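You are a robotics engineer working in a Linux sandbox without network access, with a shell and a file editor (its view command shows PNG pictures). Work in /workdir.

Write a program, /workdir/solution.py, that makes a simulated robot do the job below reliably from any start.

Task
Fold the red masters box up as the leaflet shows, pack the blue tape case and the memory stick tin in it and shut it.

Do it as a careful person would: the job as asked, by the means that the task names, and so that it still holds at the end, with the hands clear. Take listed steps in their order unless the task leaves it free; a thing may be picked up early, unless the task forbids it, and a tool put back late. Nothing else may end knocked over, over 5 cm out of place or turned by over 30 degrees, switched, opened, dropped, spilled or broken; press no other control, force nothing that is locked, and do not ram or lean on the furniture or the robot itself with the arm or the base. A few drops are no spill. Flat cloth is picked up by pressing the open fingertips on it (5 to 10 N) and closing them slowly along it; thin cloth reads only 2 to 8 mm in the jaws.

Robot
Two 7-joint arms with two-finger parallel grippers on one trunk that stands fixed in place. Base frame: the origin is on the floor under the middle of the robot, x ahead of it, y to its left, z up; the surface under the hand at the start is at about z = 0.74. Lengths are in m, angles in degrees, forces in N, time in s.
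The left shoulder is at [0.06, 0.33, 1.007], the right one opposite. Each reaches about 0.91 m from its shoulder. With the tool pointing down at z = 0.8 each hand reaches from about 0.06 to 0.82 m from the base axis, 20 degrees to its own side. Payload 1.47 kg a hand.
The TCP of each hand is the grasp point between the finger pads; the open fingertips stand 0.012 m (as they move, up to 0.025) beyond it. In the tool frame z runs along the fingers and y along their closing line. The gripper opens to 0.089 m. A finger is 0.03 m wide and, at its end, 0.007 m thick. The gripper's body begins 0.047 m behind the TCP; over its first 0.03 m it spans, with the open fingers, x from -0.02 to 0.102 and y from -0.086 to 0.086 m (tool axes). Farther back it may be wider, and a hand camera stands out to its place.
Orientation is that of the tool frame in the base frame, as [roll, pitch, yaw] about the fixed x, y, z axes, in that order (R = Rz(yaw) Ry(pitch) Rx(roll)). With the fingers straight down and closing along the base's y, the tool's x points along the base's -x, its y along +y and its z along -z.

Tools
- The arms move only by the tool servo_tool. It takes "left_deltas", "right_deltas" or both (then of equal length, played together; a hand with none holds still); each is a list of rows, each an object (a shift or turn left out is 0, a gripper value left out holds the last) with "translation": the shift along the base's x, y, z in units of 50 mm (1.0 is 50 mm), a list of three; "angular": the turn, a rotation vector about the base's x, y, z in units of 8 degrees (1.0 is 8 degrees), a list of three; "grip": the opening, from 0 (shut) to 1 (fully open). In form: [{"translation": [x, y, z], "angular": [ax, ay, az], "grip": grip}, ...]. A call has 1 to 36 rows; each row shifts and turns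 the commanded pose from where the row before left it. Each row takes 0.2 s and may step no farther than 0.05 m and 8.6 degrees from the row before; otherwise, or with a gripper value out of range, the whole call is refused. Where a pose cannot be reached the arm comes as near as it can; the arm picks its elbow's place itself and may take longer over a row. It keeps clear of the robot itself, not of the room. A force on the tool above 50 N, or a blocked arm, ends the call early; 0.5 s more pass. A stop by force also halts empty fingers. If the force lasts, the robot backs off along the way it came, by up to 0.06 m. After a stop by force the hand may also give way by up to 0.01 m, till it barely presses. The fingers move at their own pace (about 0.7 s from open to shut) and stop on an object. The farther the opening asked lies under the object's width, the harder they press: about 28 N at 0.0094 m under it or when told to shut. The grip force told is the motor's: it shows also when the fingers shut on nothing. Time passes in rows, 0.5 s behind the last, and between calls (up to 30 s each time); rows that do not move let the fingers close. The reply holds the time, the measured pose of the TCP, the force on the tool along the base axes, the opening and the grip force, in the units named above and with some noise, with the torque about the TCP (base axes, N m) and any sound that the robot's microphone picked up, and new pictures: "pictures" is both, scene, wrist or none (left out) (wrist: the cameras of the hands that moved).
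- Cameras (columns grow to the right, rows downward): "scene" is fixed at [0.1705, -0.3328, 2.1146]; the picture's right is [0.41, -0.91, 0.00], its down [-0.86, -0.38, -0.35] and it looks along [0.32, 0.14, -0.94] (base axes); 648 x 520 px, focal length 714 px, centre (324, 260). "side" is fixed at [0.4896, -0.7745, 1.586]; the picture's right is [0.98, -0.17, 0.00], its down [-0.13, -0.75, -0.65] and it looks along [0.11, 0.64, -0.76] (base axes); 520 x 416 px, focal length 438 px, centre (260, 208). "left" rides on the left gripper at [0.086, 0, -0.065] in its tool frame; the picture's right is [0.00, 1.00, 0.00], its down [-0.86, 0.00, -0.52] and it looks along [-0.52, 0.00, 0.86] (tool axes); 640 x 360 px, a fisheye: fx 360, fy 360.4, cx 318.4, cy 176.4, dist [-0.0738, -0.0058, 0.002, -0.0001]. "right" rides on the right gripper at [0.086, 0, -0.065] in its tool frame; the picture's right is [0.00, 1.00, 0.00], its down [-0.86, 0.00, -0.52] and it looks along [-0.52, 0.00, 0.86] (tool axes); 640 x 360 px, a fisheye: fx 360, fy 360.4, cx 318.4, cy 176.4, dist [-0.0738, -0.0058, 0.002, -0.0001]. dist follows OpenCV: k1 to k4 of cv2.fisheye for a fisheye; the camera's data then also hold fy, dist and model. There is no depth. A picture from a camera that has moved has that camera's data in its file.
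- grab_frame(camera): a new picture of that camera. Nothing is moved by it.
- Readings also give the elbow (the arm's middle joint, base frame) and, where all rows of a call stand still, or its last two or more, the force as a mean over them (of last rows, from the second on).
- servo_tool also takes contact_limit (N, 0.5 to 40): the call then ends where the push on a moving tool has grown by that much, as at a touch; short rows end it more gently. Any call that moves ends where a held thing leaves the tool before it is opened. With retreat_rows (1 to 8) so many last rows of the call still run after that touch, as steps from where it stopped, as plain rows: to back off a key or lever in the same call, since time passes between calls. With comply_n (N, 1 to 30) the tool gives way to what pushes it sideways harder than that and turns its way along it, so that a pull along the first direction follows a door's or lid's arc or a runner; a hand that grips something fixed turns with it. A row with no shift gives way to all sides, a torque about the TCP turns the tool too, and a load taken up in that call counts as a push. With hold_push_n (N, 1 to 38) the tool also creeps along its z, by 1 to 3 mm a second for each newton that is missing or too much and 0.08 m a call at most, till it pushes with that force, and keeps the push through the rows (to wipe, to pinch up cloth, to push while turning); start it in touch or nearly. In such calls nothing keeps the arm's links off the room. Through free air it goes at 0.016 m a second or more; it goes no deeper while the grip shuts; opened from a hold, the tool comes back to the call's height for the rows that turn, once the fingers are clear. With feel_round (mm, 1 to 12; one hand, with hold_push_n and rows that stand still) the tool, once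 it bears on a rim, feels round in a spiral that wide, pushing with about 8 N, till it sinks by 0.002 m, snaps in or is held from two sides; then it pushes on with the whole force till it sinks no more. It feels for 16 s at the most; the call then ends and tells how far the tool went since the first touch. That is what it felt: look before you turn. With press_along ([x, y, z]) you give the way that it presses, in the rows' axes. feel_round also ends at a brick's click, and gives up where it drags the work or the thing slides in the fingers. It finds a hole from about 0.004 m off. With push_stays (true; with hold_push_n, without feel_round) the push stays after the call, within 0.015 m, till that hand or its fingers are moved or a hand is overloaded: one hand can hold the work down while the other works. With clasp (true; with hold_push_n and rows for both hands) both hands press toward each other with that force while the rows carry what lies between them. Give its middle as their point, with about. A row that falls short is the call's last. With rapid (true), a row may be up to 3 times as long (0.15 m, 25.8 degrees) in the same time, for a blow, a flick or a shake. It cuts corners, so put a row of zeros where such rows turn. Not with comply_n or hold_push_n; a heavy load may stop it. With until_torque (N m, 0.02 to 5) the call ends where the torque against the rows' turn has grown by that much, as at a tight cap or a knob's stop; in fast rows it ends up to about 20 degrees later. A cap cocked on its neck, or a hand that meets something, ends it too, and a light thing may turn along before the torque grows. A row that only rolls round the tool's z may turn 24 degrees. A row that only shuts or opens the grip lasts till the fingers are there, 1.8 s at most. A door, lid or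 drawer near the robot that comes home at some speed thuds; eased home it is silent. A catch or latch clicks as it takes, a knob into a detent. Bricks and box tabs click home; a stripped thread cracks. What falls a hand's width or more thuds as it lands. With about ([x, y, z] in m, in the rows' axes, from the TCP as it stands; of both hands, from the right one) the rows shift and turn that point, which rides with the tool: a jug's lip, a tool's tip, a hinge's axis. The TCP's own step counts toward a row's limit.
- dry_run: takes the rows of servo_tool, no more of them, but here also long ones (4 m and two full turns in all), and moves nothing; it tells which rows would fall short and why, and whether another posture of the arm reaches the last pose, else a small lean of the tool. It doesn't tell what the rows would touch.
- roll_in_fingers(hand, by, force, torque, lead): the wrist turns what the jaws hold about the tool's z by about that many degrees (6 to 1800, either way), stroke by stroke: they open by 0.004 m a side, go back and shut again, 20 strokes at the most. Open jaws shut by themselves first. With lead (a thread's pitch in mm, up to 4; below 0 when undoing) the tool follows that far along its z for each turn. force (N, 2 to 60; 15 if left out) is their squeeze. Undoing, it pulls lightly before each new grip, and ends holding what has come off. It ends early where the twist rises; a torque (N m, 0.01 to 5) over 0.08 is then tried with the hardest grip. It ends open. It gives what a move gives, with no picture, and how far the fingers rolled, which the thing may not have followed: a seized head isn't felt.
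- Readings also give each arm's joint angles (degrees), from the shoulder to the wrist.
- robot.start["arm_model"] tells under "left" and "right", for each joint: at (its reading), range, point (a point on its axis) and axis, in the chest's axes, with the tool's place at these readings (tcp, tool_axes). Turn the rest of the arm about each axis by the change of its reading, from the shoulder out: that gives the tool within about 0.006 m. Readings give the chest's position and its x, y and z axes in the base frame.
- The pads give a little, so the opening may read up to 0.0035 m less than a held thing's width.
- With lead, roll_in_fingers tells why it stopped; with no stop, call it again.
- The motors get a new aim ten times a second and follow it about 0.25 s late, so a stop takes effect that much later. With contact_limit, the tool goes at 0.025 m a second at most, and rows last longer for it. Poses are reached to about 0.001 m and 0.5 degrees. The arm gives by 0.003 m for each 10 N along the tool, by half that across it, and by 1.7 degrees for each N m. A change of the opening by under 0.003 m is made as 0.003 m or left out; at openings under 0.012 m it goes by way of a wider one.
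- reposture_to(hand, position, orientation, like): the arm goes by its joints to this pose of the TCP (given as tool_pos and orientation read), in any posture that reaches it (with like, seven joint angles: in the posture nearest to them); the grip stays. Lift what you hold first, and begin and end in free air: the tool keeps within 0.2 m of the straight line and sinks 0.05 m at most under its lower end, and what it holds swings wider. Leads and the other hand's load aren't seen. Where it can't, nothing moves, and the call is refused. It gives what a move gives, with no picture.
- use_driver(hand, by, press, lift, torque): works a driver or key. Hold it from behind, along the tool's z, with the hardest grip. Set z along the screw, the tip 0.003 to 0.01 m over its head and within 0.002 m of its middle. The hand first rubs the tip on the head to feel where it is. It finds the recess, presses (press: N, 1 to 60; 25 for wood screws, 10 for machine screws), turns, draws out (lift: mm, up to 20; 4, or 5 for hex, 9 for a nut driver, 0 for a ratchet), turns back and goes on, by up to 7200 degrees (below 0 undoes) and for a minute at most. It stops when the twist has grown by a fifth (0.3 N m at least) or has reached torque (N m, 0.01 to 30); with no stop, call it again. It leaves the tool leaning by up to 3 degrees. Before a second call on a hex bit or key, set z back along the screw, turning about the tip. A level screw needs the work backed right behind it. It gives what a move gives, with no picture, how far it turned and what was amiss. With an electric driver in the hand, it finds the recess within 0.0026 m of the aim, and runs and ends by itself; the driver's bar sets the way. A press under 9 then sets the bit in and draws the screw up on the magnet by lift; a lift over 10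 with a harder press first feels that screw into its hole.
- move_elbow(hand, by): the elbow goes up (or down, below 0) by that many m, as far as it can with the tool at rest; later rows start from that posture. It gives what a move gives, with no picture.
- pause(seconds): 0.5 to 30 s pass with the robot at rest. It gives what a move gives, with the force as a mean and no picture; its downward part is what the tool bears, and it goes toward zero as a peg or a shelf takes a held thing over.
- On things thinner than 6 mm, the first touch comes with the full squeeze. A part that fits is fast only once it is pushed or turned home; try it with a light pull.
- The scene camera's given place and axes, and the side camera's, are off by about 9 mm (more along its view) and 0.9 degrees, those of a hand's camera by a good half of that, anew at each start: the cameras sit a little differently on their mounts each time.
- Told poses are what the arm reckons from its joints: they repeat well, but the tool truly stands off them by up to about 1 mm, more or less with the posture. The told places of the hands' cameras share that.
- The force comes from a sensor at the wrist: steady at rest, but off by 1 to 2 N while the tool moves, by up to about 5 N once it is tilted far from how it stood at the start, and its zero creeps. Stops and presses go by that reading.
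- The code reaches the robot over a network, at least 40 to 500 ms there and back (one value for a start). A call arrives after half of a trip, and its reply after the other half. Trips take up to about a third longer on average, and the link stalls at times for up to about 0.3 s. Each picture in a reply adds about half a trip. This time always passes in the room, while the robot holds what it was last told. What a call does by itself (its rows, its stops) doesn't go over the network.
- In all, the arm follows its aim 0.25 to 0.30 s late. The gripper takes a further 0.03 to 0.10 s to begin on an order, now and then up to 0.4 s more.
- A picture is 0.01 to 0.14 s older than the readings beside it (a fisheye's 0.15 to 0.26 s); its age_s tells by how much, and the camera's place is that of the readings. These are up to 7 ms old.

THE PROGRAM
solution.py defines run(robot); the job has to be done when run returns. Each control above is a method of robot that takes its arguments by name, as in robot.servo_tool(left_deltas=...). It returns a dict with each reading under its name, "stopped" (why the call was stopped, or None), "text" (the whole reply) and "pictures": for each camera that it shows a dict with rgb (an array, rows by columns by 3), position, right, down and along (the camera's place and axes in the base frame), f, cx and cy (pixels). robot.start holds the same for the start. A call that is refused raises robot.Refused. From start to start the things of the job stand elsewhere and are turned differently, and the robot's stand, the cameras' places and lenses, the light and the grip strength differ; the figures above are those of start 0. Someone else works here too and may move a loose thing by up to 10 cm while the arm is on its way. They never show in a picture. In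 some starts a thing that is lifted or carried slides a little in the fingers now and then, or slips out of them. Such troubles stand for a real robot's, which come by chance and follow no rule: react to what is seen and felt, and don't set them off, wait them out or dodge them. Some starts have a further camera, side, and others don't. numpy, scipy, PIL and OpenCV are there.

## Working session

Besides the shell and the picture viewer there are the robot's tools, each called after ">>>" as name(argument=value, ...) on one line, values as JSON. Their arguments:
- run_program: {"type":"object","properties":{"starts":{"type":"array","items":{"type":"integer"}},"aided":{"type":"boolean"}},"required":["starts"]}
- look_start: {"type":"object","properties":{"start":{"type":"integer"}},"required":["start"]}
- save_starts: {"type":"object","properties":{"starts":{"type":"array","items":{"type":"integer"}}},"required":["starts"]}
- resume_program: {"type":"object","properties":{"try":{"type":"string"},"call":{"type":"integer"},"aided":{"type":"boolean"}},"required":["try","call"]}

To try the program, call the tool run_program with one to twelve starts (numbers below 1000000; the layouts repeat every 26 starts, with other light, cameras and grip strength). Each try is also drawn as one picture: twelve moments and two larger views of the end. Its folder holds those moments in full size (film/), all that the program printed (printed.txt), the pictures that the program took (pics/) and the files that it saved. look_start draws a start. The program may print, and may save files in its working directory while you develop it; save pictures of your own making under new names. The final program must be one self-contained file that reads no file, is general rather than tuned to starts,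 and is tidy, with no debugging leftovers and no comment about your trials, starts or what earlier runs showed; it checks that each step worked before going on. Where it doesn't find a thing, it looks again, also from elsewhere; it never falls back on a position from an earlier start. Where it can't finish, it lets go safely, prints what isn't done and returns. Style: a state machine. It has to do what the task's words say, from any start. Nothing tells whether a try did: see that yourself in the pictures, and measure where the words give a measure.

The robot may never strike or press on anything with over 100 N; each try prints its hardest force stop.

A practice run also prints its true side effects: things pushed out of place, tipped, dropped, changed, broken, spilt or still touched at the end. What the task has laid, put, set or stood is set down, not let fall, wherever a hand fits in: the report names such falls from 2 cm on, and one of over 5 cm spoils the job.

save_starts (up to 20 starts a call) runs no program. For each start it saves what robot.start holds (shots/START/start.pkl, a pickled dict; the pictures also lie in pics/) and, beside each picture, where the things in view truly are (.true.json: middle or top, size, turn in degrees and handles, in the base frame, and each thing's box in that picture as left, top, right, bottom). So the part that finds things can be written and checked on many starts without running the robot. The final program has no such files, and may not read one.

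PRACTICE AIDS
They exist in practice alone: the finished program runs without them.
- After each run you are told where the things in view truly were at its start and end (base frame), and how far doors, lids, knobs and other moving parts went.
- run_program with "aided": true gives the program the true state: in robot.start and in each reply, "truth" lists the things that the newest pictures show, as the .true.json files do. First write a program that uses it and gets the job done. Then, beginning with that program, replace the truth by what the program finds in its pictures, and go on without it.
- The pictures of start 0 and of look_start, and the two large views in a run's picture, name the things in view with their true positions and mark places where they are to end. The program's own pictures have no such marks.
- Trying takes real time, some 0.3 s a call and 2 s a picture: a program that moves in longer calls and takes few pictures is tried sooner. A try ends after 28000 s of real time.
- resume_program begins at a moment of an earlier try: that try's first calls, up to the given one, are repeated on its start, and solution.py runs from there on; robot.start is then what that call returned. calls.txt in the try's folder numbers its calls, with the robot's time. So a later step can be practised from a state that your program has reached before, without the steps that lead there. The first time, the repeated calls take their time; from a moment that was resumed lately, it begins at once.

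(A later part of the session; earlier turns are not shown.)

```bash
cd /workdir; for d in runs/070_start2 runs/070_start10; do echo $d; cut -c1-170 $d/log.txt; done; for d in runs/070_start1 runs/070_start3 runs/070_start13; do echo $d; sed -n '/fold_front/,$p' $d/log.txt | cut -c1-170; done; grep -h "fit" runs/070*/log.txt | awk '{print $2}' | sort | uniq -c; tail -12 runs/070_start24/log.txt | cut -c1-170
```

```text
runs/070_start2
[survey] call 0 t=0
  fit find_box 5 err [-15.7   5.3] -0.5 331 1.00 | 
  fit survey 22 err [-1.5 -1. ] -1.3 696 0.43 | 
  fit survey 22 err [-2.  -0.2] 0.1 1477 0.91 | 
[make_room] call 22 t=62
[fold_first_side] call 44 t=102
  fit measure_box 47 err [-0.4 -0.3] 0.0 281 0.99 | 
  fit look_beside 53 err [-1.7 -0.6] 0.2 275 0.79 | 
   STOP 61 stopped in row 4 (right hand): the force on the tool passed its limit at 50 N (the readings are from after the stop); the commanded pose is now the measured on
>> fold_first_side: the left arm stopped in row 4 (right hand): the force on the tool passed its limit at 50 N (the readings are from after the stop); the commanded pose 
>> Not done: fold first side, move blank, fold second side, fold right ears, fold left ears, fold front, fetch tape, fold back wall, fold wings and flap, pack tape, pack 
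END LS=0 RS=0 LF=0 RF=0 LB=0 RB=0 FW=0 WT=0 IW=-0 BW=-0 LID=0 LW=-0 RW=0 FL=0
calls 67 t 159.7
runs/070_start10
[survey] call 0 t=0
  fit find_box 5 err [  9.9 -20.4] 0.9 333 1.00 | 
  fit survey 22 err [-6.1  2.7] 0.8 402 0.25 | 
  fit survey 22 err [-0.9  1.3] 0.6 1449 0.92 | 
[make_room] call 22 t=62
[fold_first_side] call 48 t=106
  fit measure_box 50 err [-1.7  0.4] 0.5 278 0.99 | 
  fit look_beside 55 err [-0.2  2.3] 0.5 272 0.77 | 
  after lift_edge 70 RS=28
  after overfold 81 RS=87 RF=-14 RB=-14
  fit measure_box 86 err [-1.8  1. ] -0.0 271 0.99 RS~86 RB~-20 RF~-15 | 
[move_blank] call 86 t=199
   ! 90 left hand out of reach, approached as far as the arm can: row 15 (row 15: the arm is stretched; short by 0.006 m and 1.0 degrees)
  fit find_box 93 err [  9.5 -20. ] 0.5 265 0.89 | 
   ! 94 left hand out of reach, approached as far as the arm can: row 15 (row 15: the arm is stretched; short by 0.023 m and 2.0 degrees)
>> move_blank: the left arm cannot reach
>> Not done: move blank, fold second side, fold right ears, fold left ears, fold front, fetch tape, fold back wall, fold wings and flap, pack tape, pack tin, shut lid
END LS=0 RS=87 LF=0 RF=-14 LB=0 RB=-14 FW=0 WT=-0 IW=-0 BW=0 LID=-0 LW=0 RW=0 FL=0
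calls 97 t 228.5
runs/070_start1
[fold_front] call 197 t=545
  fit measure_box 199 err [ 0.5 -0.6] 0.3 245 0.93 | 
  fit look_beside 205 err [-0.8 -0.6] 0.4 257 0.73 | 
  after raise_front 216 
  after crease_wall_top 232 
  after roll_inner_wall 247 
  after press_tabs_home 252 
>> fold_front: the tabs did not click
>> Not done: fold front, fetch tape, fold back wall, fold wings and flap, pack tape, pack tin, shut lid
END LS=86 RS=87 LF=78 RF=80 LB=81 RB=82 FW=0 WT=0 IW=-0 BW=0 LID=-0 LW=0 RW=0 FL=0
calls 259 t 686.0
runs/070_start3
[fold_front] call 196 t=529
  fit measure_box 198 err [-0.1  0.1] 0.0 243 0.94 | 
  fit look_beside 204 err [-1.9  0. ] 0.2 252 0.72 | 
  after raise_front 215 WT=9 IW=2
  after crease_wall_top 231 
  after roll_inner_wall 246 
  after press_tabs_home 251 
>> fold_front: the tabs did not click
>> Not done: fold front, fetch tape, fold back wall, fold wings and flap, pack tape, pack tin, shut lid
END LS=87 RS=86 LF=78 RF=77 LB=82 RB=80 FW=0 WT=9 IW=2 BW=0 LID=-0 LW=0 RW=0 FL=0
calls 258 t 666.5
runs/070_start13
[fold_front] call 210 t=509
  fit measure_box 212 err [ 0.5 -0.1] 1.1 253 0.96 | 
  fit look_beside 218 err [-0.1 -0.2] 1.2 252 0.73 | 
  after raise_front 230 LS=82 RS=84 FW=43 WT=1 IW=1
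  after crease_wall_top 246 LS=87 RS=86 LF=84 RF=84 FW=52 WT=55
>> fold_front: the inner wall did not come down
>> Not done: fold front, fetch tape, fold back wall, fold wings and flap, pack tape, pack tin, shut lid
END LS=87 RS=86 LF=84 RF=84 LB=81 RB=80 FW=52 WT=57 IW=34 BW=0 LID=-0 LW=0 RW=0 FL=0
calls 279 t 646.1
      7 find_box
     20 look_beside
     43 measure_box
     12 survey
  after lift_edge 137 RS=28
  after overfold 147 RS=87 RF=-13 RB=-13
  fit measure_box 153 err [-0.8  1.1] 0.8 262 0.99 RS~86 RB~-20 RF~-13 | 
[fold_right_ears] call 153 t=367
  fit measure_box 155 err [-1.1  1. ] 0.8 263 1.00 | 
  fit look_beside 161 err [-1.8  1.9] 0.7 231 0.65 | 
   ! 164 right hand out of reach, approached as far as the arm can: row 12 (row 12: the arm would meet the other arm; short by 0.007 m and 0.0 degrees)
>> fold_right_ears: the right arm cannot reach
   ! 165 right hand out of reach, approached as far as the arm can: row 1 (row 1: the arm would meet the other arm; short by 0.035 m and 0.0 degrees)
>> Not done: fold right ears, fold left ears, fold front, fetch tape, fold back wall, fold wings and flap, pack tape, pack tin, shut lid
END LS=86 RS=87 LF=-11 RF=26 LB=-11 RB=-13 FW=0 WT=-0 IW=-0 BW=0 LID=-0 LW=0 RW=0 FL=0
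calls 171 t 409.3
```

View /workdir/runs/070_start2/film.png

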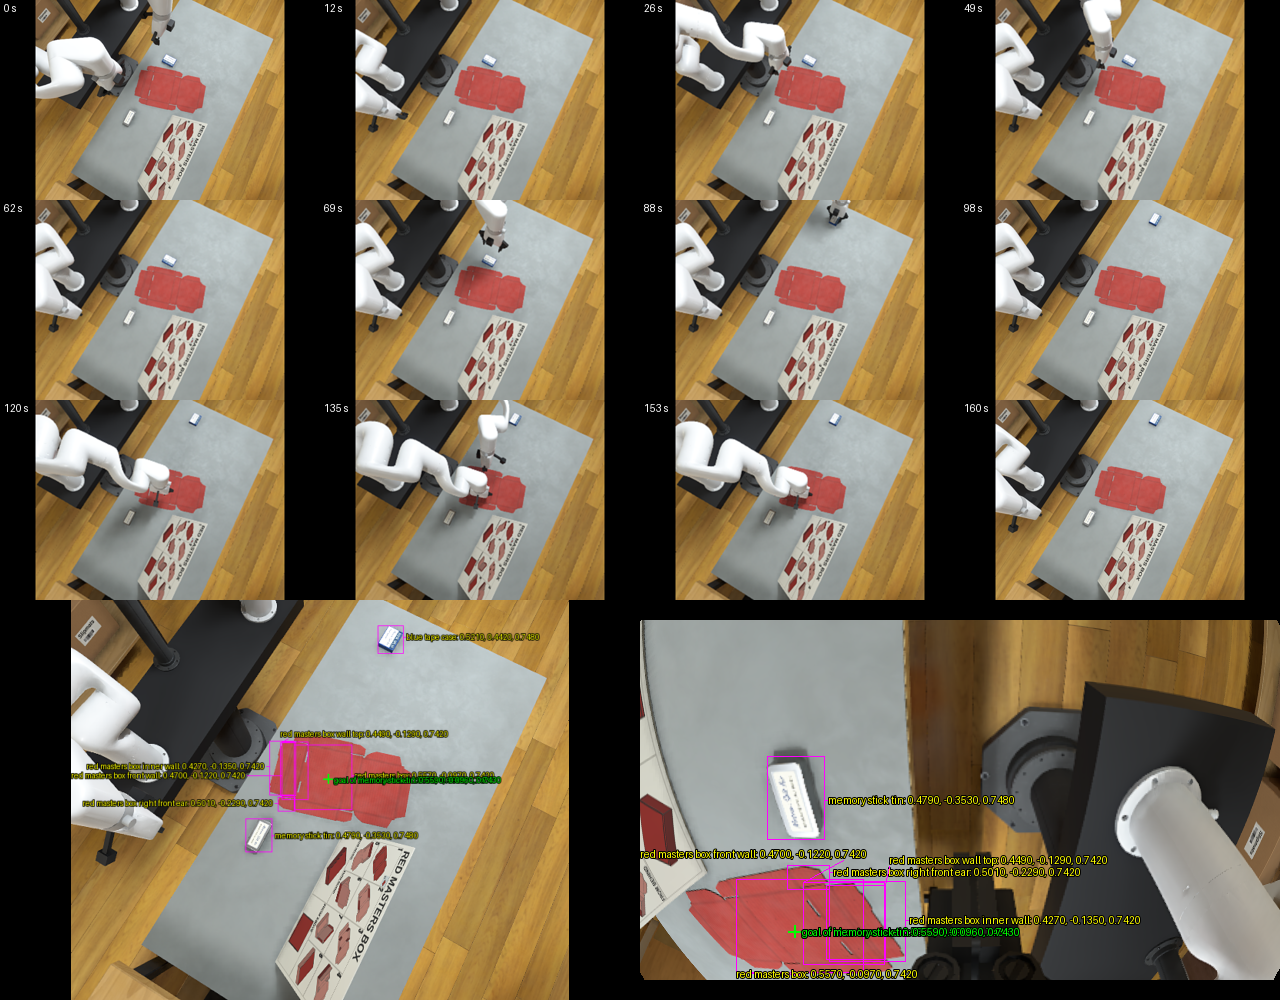

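```bash
cd /workdir && python3 - <<'E'
import pickle,cv2,numpy as np
ims=[]
for s in (1,3,13):
    K=pickle.load(open(f'runs/070_start{s}/fits.pkl','rb'))
    k=[k for k in K if 'look_beside' in k['who']][-1]
    ims.append(cv2.cvtColor(np.asarray(k['views'][0][0]['rgb']),cv2.COLOR_RGB2BGR))
K=pickle.load(open('runs/064_start25/fits.pkl','rb')); ims.append(cv2.cvtColor(np.asarray(K[1]['views'][0][0]['rgb']),cv2.COLOR_RGB2BGR))
cv2.imwrite('v/m.png',np.vstack([np.hstack(ims[i:i+2]) for i in range(0,4,2)]))
E
```

```text
(no output)
```

View /workdir/v/m.png

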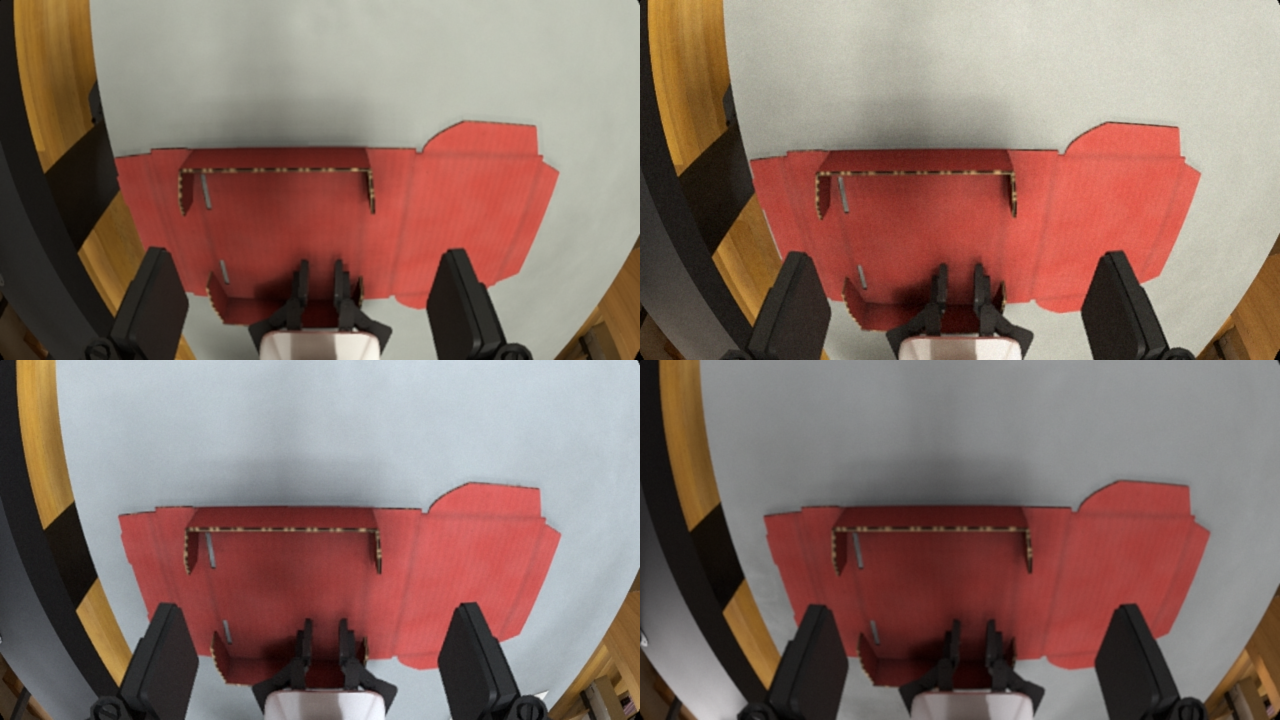

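```bash
cd /workdir; wc -l src/*.py dev/*.py
```

```text
    73 src/1_base.py
   222 src/2_hand.py
    76 src/3_box.py
   225 src/4_vision.py
   249 src/5_folding.py
   330 src/6_job.py
     1 dev/c.py
    16 dev/cam.py
   106 dev/dbg.py
    30 dev/e1.py
    44 dev/e10.py
    16 dev/e11.py
    18 dev/e12.py
    19 dev/e13.py
     7 dev/e14.py
     9 dev/e15.py
     5 dev/e16.py
    14 dev/e17.py
    10 dev/e18.py
    24 dev/e19.py
    35 dev/e2.py
    22 dev/e20.py
     7 dev/e21.py
     7 dev/e3.py
    19 dev/e4.py
    24 dev/e5.py
    37 dev/e5_front.py
    14 dev/e6.py
    32 dev/e7.py
    14 dev/e8.py
    17 dev/e9.py
    14 dev/f1.py
    16 dev/fitc.py
    15 dev/kin.py
    87 dev/lib.py
   143 dev/lib2.py
    11 dev/o1.py
    12 dev/o2.py
     1 dev/r.py
    54 dev/steps.py
    47 dev/steps2.py
    38 dev/steps3.py
    55 dev/steps4.py
    38 dev/steps5.py
    54 dev/steps6.py
    17 dev/t1.py
    21 dev/t2.py
    17 dev/t3.py
    10 dev/t4.py
     5 dev/tv.py
    20 dev/x1.py
  2397 total
```

```bash
cd /workdir; cat src/1_base.py src/2_hand.py src/3_box.py
```

```text
"""Fold the masters box, pack the tape case and the tin in it, and shut it.

Lengths are in mm, angles in degrees and forces in N; z = 0 is the table top.
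The box frame has its origin in the middle of the box's floor, x toward the lid
and y toward its left side.
"""
import re

import cv2
import numpy as np
from scipy.optimize import least_squares
from scipy.spatial.transform import Rotation

TABLE_HEIGHT = 740.0
FULL_OPENING = 88.9


class StepFailed(Exception):
    """A step did not have its effect; it may be tried again."""


class Slipped(StepFailed):
    """What the hand carried has left the fingers."""


def sin(angle):
    return np.sin(np.radians(angle))


def cos(angle):
    return np.cos(np.radians(angle))


def wrap(angle, middle=0.0):
    return (angle - middle + 180) % 360 - 180 + middle


def turn_z(angle):
    return Rotation.from_euler('z', angle, degrees=True)


def to_mm(position):
    return np.array(position) * 1000 - [0, 0, TABLE_HEIGHT]


def to_metres(point):
    return list((point + [0, 0, TABLE_HEIGHT]) / 1000)


class Frame:
    """A place and a heading on the table."""

    def __init__(self, x=0.0, y=0.0, yaw=0.0):
        self.x, self.y, self.yaw = x, y, yaw
        self.origin = np.array([x, y, 0.0])
        self.turn = turn_z(yaw)
        self.matrix = self.turn.as_matrix()

    def to_world(self, points):
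        return np.asarray(points, float) @ self.matrix.T + self.origin

    def to_local(self, points):
        return (np.asarray(points, float) - self.origin) @ self.matrix

    def distance(self, other):
        return np.hypot(self.x - other.x, self.y - other.y)

    def near(self, other, distance, angle):
        return self.distance(other) < distance and abs(wrap(self.yaw - other.yaw)) < angle


WORLD = Frame()


# ---------------------------------------------------------------- hands

def tip(x, y, z, azimuth, lean=(0, 0), width=0):
    """A hand pose: the middle of the fingertips, the way that the camera stands out,
    the lean of the hand's upper end toward x and y, and the opening."""
    return np.array([x, y, z, azimuth, *lean, width], float)


def lean_turn(lean):
    return Rotation.from_rotvec(np.radians([-lean[1], lean[0], 0]))


def corner(point, offset, azimuth, lean=(0, 0), width=0):
    """The pose that brings the spot at a level offset from the fingertips' middle to a point."""
    middle = np.array(point, float) - lean_turn(lean).apply([*offset, 0])
    return tip(*middle, azimuth, lean, width)


def changed(pose, z=None, width=None):
    pose = pose.copy()
    if z is not None:
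        pose[2] = z
    if width is not None:
        pose[6] = width
    return pose


def finger_reach(width):
    """How far the fingertips stand beyond the TCP at this opening."""
    return np.sqrt(55 ** 2 - (width / 2 - 9) ** 2) - 30


def widened(pose, width):
    """An upright pose with another opening and the same TCP."""
    return changed(pose, pose[2] + finger_reach(pose[6]) - finger_reach(width), width)


class Hand:
    """One arm. Paths are lists of tip poses in a frame."""

    FINGERS_DOWN = Rotation.from_euler('x', 180, degrees=True)
    STILL = {'translation': [0, 0, 0]}

    def __init__(self, robot, name):
        self.robot, self.name = robot, name
        self.side = 1 if name == 'left' else -1
        self.shoulder = np.array([60.0, 330.0 * self.side])
        self.mid_azimuth = -35 * self.side
        self.parking = tip(300, 450 * self.side, 220, 90 * self.side)
        self.reading = robot.start
        self.clicks = 0
        self.holding = False
        self.width = self.opening()
        self.aim = self.tool()

    def tool(self):
        return (to_mm(self.reading[self.name + '_tool_pos']),
                Rotation.from_euler('xyz', self.reading[self.name + '_orientation'], degrees=True))

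    def opening(self):
        return self.reading[self.name + '_opening'] * 1000

    def force(self, frame):
        force = self.reading.get(self.name + '_mean force', self.reading[self.name + '_wrist_force'])
        return np.array(force) @ frame.matrix

    def measured(self, frame):
        return self._pose_of(frame, *self.tool(), self.opening())

    def aimed(self, frame):
        return self._pose_of(frame, *self.aim, self.width)

    def _pose_of(self, frame, tcp, turn, width):
        middle = frame.to_local(tcp + turn.apply([0, 0, finger_reach(width)]))
        local = frame.turn.inv() * turn
        up = local.apply([0, 0, -1])
        lean = up[:2] * np.degrees(np.arccos(min(1, up[2]))) / max(1e-9, np.hypot(*up[:2]))
        out = (lean_turn(lean).inv() * local).apply([1, 0, 0])
        azimuth = wrap(np.degrees(np.arctan2(out[1], out[0])), self.mid_azimuth - frame.yaw)
        return tip(*middle, azimuth, lean, width)

    def _tool_at(self, frame, pose):
        turn = frame.turn * lean_turn(pose[4:6]) * turn_z(pose[3]) * self.FINGERS_DOWN
        return frame.to_world(pose[:3]) - turn.apply([0, 0, finger_reach(pose[6])]), turn

    def _servo(self, rows, **options):
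        self.reading = self.robot.servo_tool(**{self.name + '_deltas': rows}, **options)
        self.clicks += sum(line.count('click') for line in self.reading['text'].split('\n') if 'heard' in line)
        return self.reading['stopped']

    def move(self, frame, path, step=45, still=0, carrying=False, **options):
        """Follow the path in rows of at most step mm. Tells whether a touch ended it."""
        poses, last = [], self.aimed(frame)
        for pose in np.atleast_2d(path).copy():
            pose[3] = wrap(pose[3], self.mid_azimuth - frame.yaw)
            change = pose - last
            travel = np.linalg.norm(change[:3]) + 0.45 * np.linalg.norm(change[4:6])
            count = int(np.ceil(max(travel / step, np.linalg.norm(change[3:6]) / 8, 1) - 1e-6))
            poses += [last + change * (i + 1) / count for i in range(count)]
            last = pose
        return self._follow([(*self._tool_at(frame, p), p[6]) for p in poses + [last] * still], carrying, options)

    def _follow(self, targets, carrying, options):
        while targets:
            rows, taken = [], []
            while targets and len(rows) < 36:
                tcp, turn, width = targets.pop(0)
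                shift = (tcp - self.aim[0]) / 50
                twist = np.degrees((turn * self.aim[1].inv()).as_rotvec()) / 8
                count = int(max(np.linalg.norm(shift), np.linalg.norm(twist) / 1.05)) + 1
                if rows and len(rows) + count > 36:
                    targets.insert(0, (tcp, turn, width))
                    break
                row = {'translation': list(shift / count), 'angular': list(twist / count)}
                if abs(width - self.width) > 1e-6:
                    row['grip'] = float(np.clip(width / FULL_OPENING, 0, 1))
                rows += [row] * count
                taken += [(tcp, turn, width)] * count
                self.aim, self.width = (tcp, turn), width
            stopped = self._servo(rows, **options)
            if not stopped and 'out of reach' not in self.reading['text']:
                continue
            self.aim = self.tool()
            if stopped and 'as was asked' in stopped:
                return True
            self.width = self.opening()
            if not stopped or 'held thing left' not in stopped:
                raise StepFailed(f'the {self.name} arm {stopped or "cannot reach"}')
            if carrying:
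                raise Slipped(f'the load left the {self.name} hand')
            row = int(re.search(r'row (\d+)', stopped).group(1))
            targets = taken[min(row, len(taken)) - 1:] + targets
        return False

    def fly(self, frame, path, **options):
        """Move through free air, and count from where the hand then truly stands."""
        self.move(frame, path, still=2, **options)
        self.aim = self.tool()

    def travel(self, frame, pose, height=110):
        """Go up to this height at least, across, and down to a pose in free air."""
        here = self.aimed(frame)
        self.fly(frame, [changed(here, max(here[2], height)), changed(pose, max(pose[2], height)), pose])

    def lower(self, frame, pose):
        """Come down from above to a pose between things, gently on the last part."""
        above = changed(pose, max(55, pose[2] + 15))
        self.travel(frame, above, min(110, max(above[2], self.aimed(frame)[2])))
        if self.move(frame, pose, still=2, contact_limit=7):
            raise StepFailed(f'the {self.name} hand met something on its way down')

    def grip(self, width):
        self._follow([(*self.aim, width)] * 3, False, {})

    def park(self):
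        if np.linalg.norm(self.aimed(WORLD)[:3] - self.parking[:3]) > 10:
            try:
                self.rise()
                self.travel(WORLD, self.parking)
            except StepFailed:
                self.reposture(self.parking)

    def wait(self, seconds):
        self.reading = self.robot.pause(seconds=seconds)

    def press(self, force, give=0.23):
        """Bear down on what lies just under the fingertips, and keep that push up. The arm gives
        outward under it (mm for each N), which a shift toward the shoulder makes up for."""
        inward = self.shoulder - self.aim[0][:2]
        shift = {'translation': [*(inward / np.linalg.norm(inward) * give * force / 50 / 6), 0]}
        self.holding = True
        stopped = self._servo([self.STILL] * 3 + [shift] * 6 + [self.STILL] * 3,
                              hold_push_n=force, push_stays=True, press_along=[0, 0, -1])
        self.aim = self.tool()
        if stopped:
            raise StepFailed(f'the {self.name} arm {stopped}')

    def rise(self, z=110):
        """Go straight up to this height, if the hand is under it."""
        pose = self.aimed(WORLD)
        for _ in range(2 if self.holding else 1):
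            self.fly(WORLD, changed(pose, z=max(z, pose[2])))
        self.holding = False

    def slide_with(self, frame, stations):
        """Take what the hand pinches, which stands at frame, through these frames."""
        pose, targets = self.aimed(frame), []
        for goal in stations:
            change = np.array([goal.x - frame.x, goal.y - frame.y, goal.yaw - frame.yaw])
            count = int(max(np.hypot(*change[:2]) / 15, abs(change[2]) / 4)) + 1
            for i in range(count):
                between = Frame(*([frame.x, frame.y, frame.yaw] + change * (i + 1) / count))
                targets.append((*self._tool_at(between, pose), self.width))
            frame = goal
        self._follow(targets, True, {})

    def reposture(self, pose):
        """Go to a pose by the joints, with the elbow up and the wrist in the middle of its range."""
        tcp, turn = self._tool_at(WORLD, pose)
        like = self._joints_for(np.array(to_metres(tcp)), turn, [35, 10, 0, 110, 0, 60, self.side * pose[3] + 35])
        self.reading = self.robot.reposture_to(hand=self.name, position=to_metres(tcp), like=like,
                                               orientation=list(turn.as_euler('xyz', degrees=True)))
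        self.aim = self.tool()

    def _joints_for(self, position, turn, seed):
        start = self.robot.start
        model = start['arm_model'][self.name]
        chest, axes = np.array(start['chest position']), np.array(start['chest axes'])
        points, directions = np.array(model['point']) @ axes + chest, np.array(model['axis']) @ axes
        directions /= np.linalg.norm(directions, axis=1)[:, None]

        def error(joints):
            tcp = np.array(model['tcp']) @ axes + chest
            tool = Rotation.from_matrix((np.array(model['tool_axes']) @ axes).T)
            for i in reversed(range(7)):
                joint = Rotation.from_rotvec(directions[i] * np.radians(joints[i] - model['at'][i]))
                tcp, tool = joint.apply(tcp - points[i]) + points[i], joint * tool
            return np.r_[tcp - position, 0.3 * (tool * turn.inv()).as_rotvec(), 1e-4 * (joints - seed)]

        return list(least_squares(error, np.array(seed, float)).x)


# ---------------------------------------------------------------- the box

CARD = 3.0
FRONT_HINGE, BACK_HINGE, SIDE_HINGE, EAR_HINGE = -71.5, 71.5, 91.5, 68.0
WALL, WALL_TOP, INNER_WALL = 38.1, 6.8, 35.0
LID_HINGE, FLAP_HINGE, WING_HINGE = 109.6, 242.5, 87.0
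WING, FLAP = 29.5, 31.0
RIM = WALL + CARD


def mirrored(half):
    return half + [(x, -y) for x, y in reversed(half)]


def blank_panels():
    """name: (parent, a point on its hinge, the way that it stands out when flat, its outline when flat)"""
    panels = {
        'floor': (None, (BACK_HINGE, 0), (-1, 0), mirrored([(-71.5, 91.5), (71.5, 91.5)])),
        'front': ('floor', (FRONT_HINGE, 0), (-1, 0), mirrored([(-109.6, 91.5), (-71.5, 91.5)])),
        'wall top': ('front', (-109.6, 0), (-1, 0), mirrored([(-116.4, 88.5), (-109.6, 88.5)])),
        'inner': ('wall top', (-116.4, 0), (-1, 0),
                  mirrored([(-152, 32), (-155.3, 36), (-155.3, 64), (-152, 68), (-152, 86), (-116.4, 88.5)])),
        'back': ('floor', (BACK_HINGE, 0), (1, 0), mirrored([(71.5, 91.5), (109.6, 91.5)])),
        'lid': ('back', (LID_HINGE, 0), (1, 0), mirrored([(109.6, 87), (242.5, 87)])),
        'flap': ('lid', (FLAP_HINGE, 0), (1, 0), mirrored([(242.5, 82.5), (273.3, 70.5)])),
    }
    ears = {-1: [(-68, 95), (-117, 95), (-117, 117.5), (-96.5, 127.5), (-68, 127.5)],
            1: [(68, 95), (114.5, 95), (114.5, 117), (95, 127.5), (68, 127.5)]}
    wing = [(116.5, 87), (117.5, 93), (128, 104.5), (139, 112), (151, 116.7), (226, 116.7), (236.5, 87)]
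    for s in (1, -1):
        panels['side', s] = ('floor', (0, s * SIDE_HINGE), (0, s),
                             [(-68, s * 91.5), (-68, s * 129.5), (68, s * 129.5), (68, s * 91.5)])
        panels['wing', s] = ('lid', (0, s * WING_HINGE), (0, s), [(x, s * y) for x, y in wing])
        for end in (1, -1):
            panels['ear', s, end] = (('side', s), (end * EAR_HINGE, 0), (end, 0), [(x, s * y) for x, y in ears[end]])
    return panels


class BoxShape:
    """The card's panels, and points along their borders, for any fold angles."""

    def __init__(self):
        self.panels = blank_panels()
        self.rows, points, normals = {}, [], []
        for name, (_, _, _, outline) in self.panels.items():
            outline, first = np.array(outline, float), len(points)
            sense = np.sign(cv2.contourArea(outline.astype(np.float32), oriented=True))
            for a, b in zip(outline, np.roll(outline, -1, axis=0)):
                length = np.linalg.norm(b - a)
                count = int(length / 4) + 1
                points += [a + (b - a) * (i + 0.5) / count for i in range(count)]
                normals += [np.array([b[1] - a[1], a[0] - b[0]]) * sense / length] * count
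            self.rows[name] = slice(first, len(points))
        self.flat = np.c_[points, np.full(len(points), CARD / 2)]
        self.flat_normals = np.c_[normals, np.zeros(len(points))]

    def folded(self, angles):
        """The border points in the middle of the card, their outward normals and the panels' normals."""
        placed = {None: (np.eye(3), np.zeros(3))}
        points, outward, faces = (np.empty_like(self.flat) for _ in range(3))
        for name, (parent, hinge, out, _) in self.panels.items():
            matrix, shift = placed[parent]
            if angles.get(name):
                fold = lean_turn(-np.array(out) * angles[name]).as_matrix()
                pivot = np.array([*hinge, CARD / 2])
                matrix, shift = matrix @ fold, shift + matrix @ (pivot - fold @ pivot)
            placed[name], rows = (matrix, shift), self.rows[name]
            points[rows] = self.flat[rows] @ matrix.T + shift
            outward[rows] = self.flat_normals[rows] @ matrix.T
            faces[rows] = matrix[:, 2]
        return points, outward, faces


BOX = BoxShape()
```

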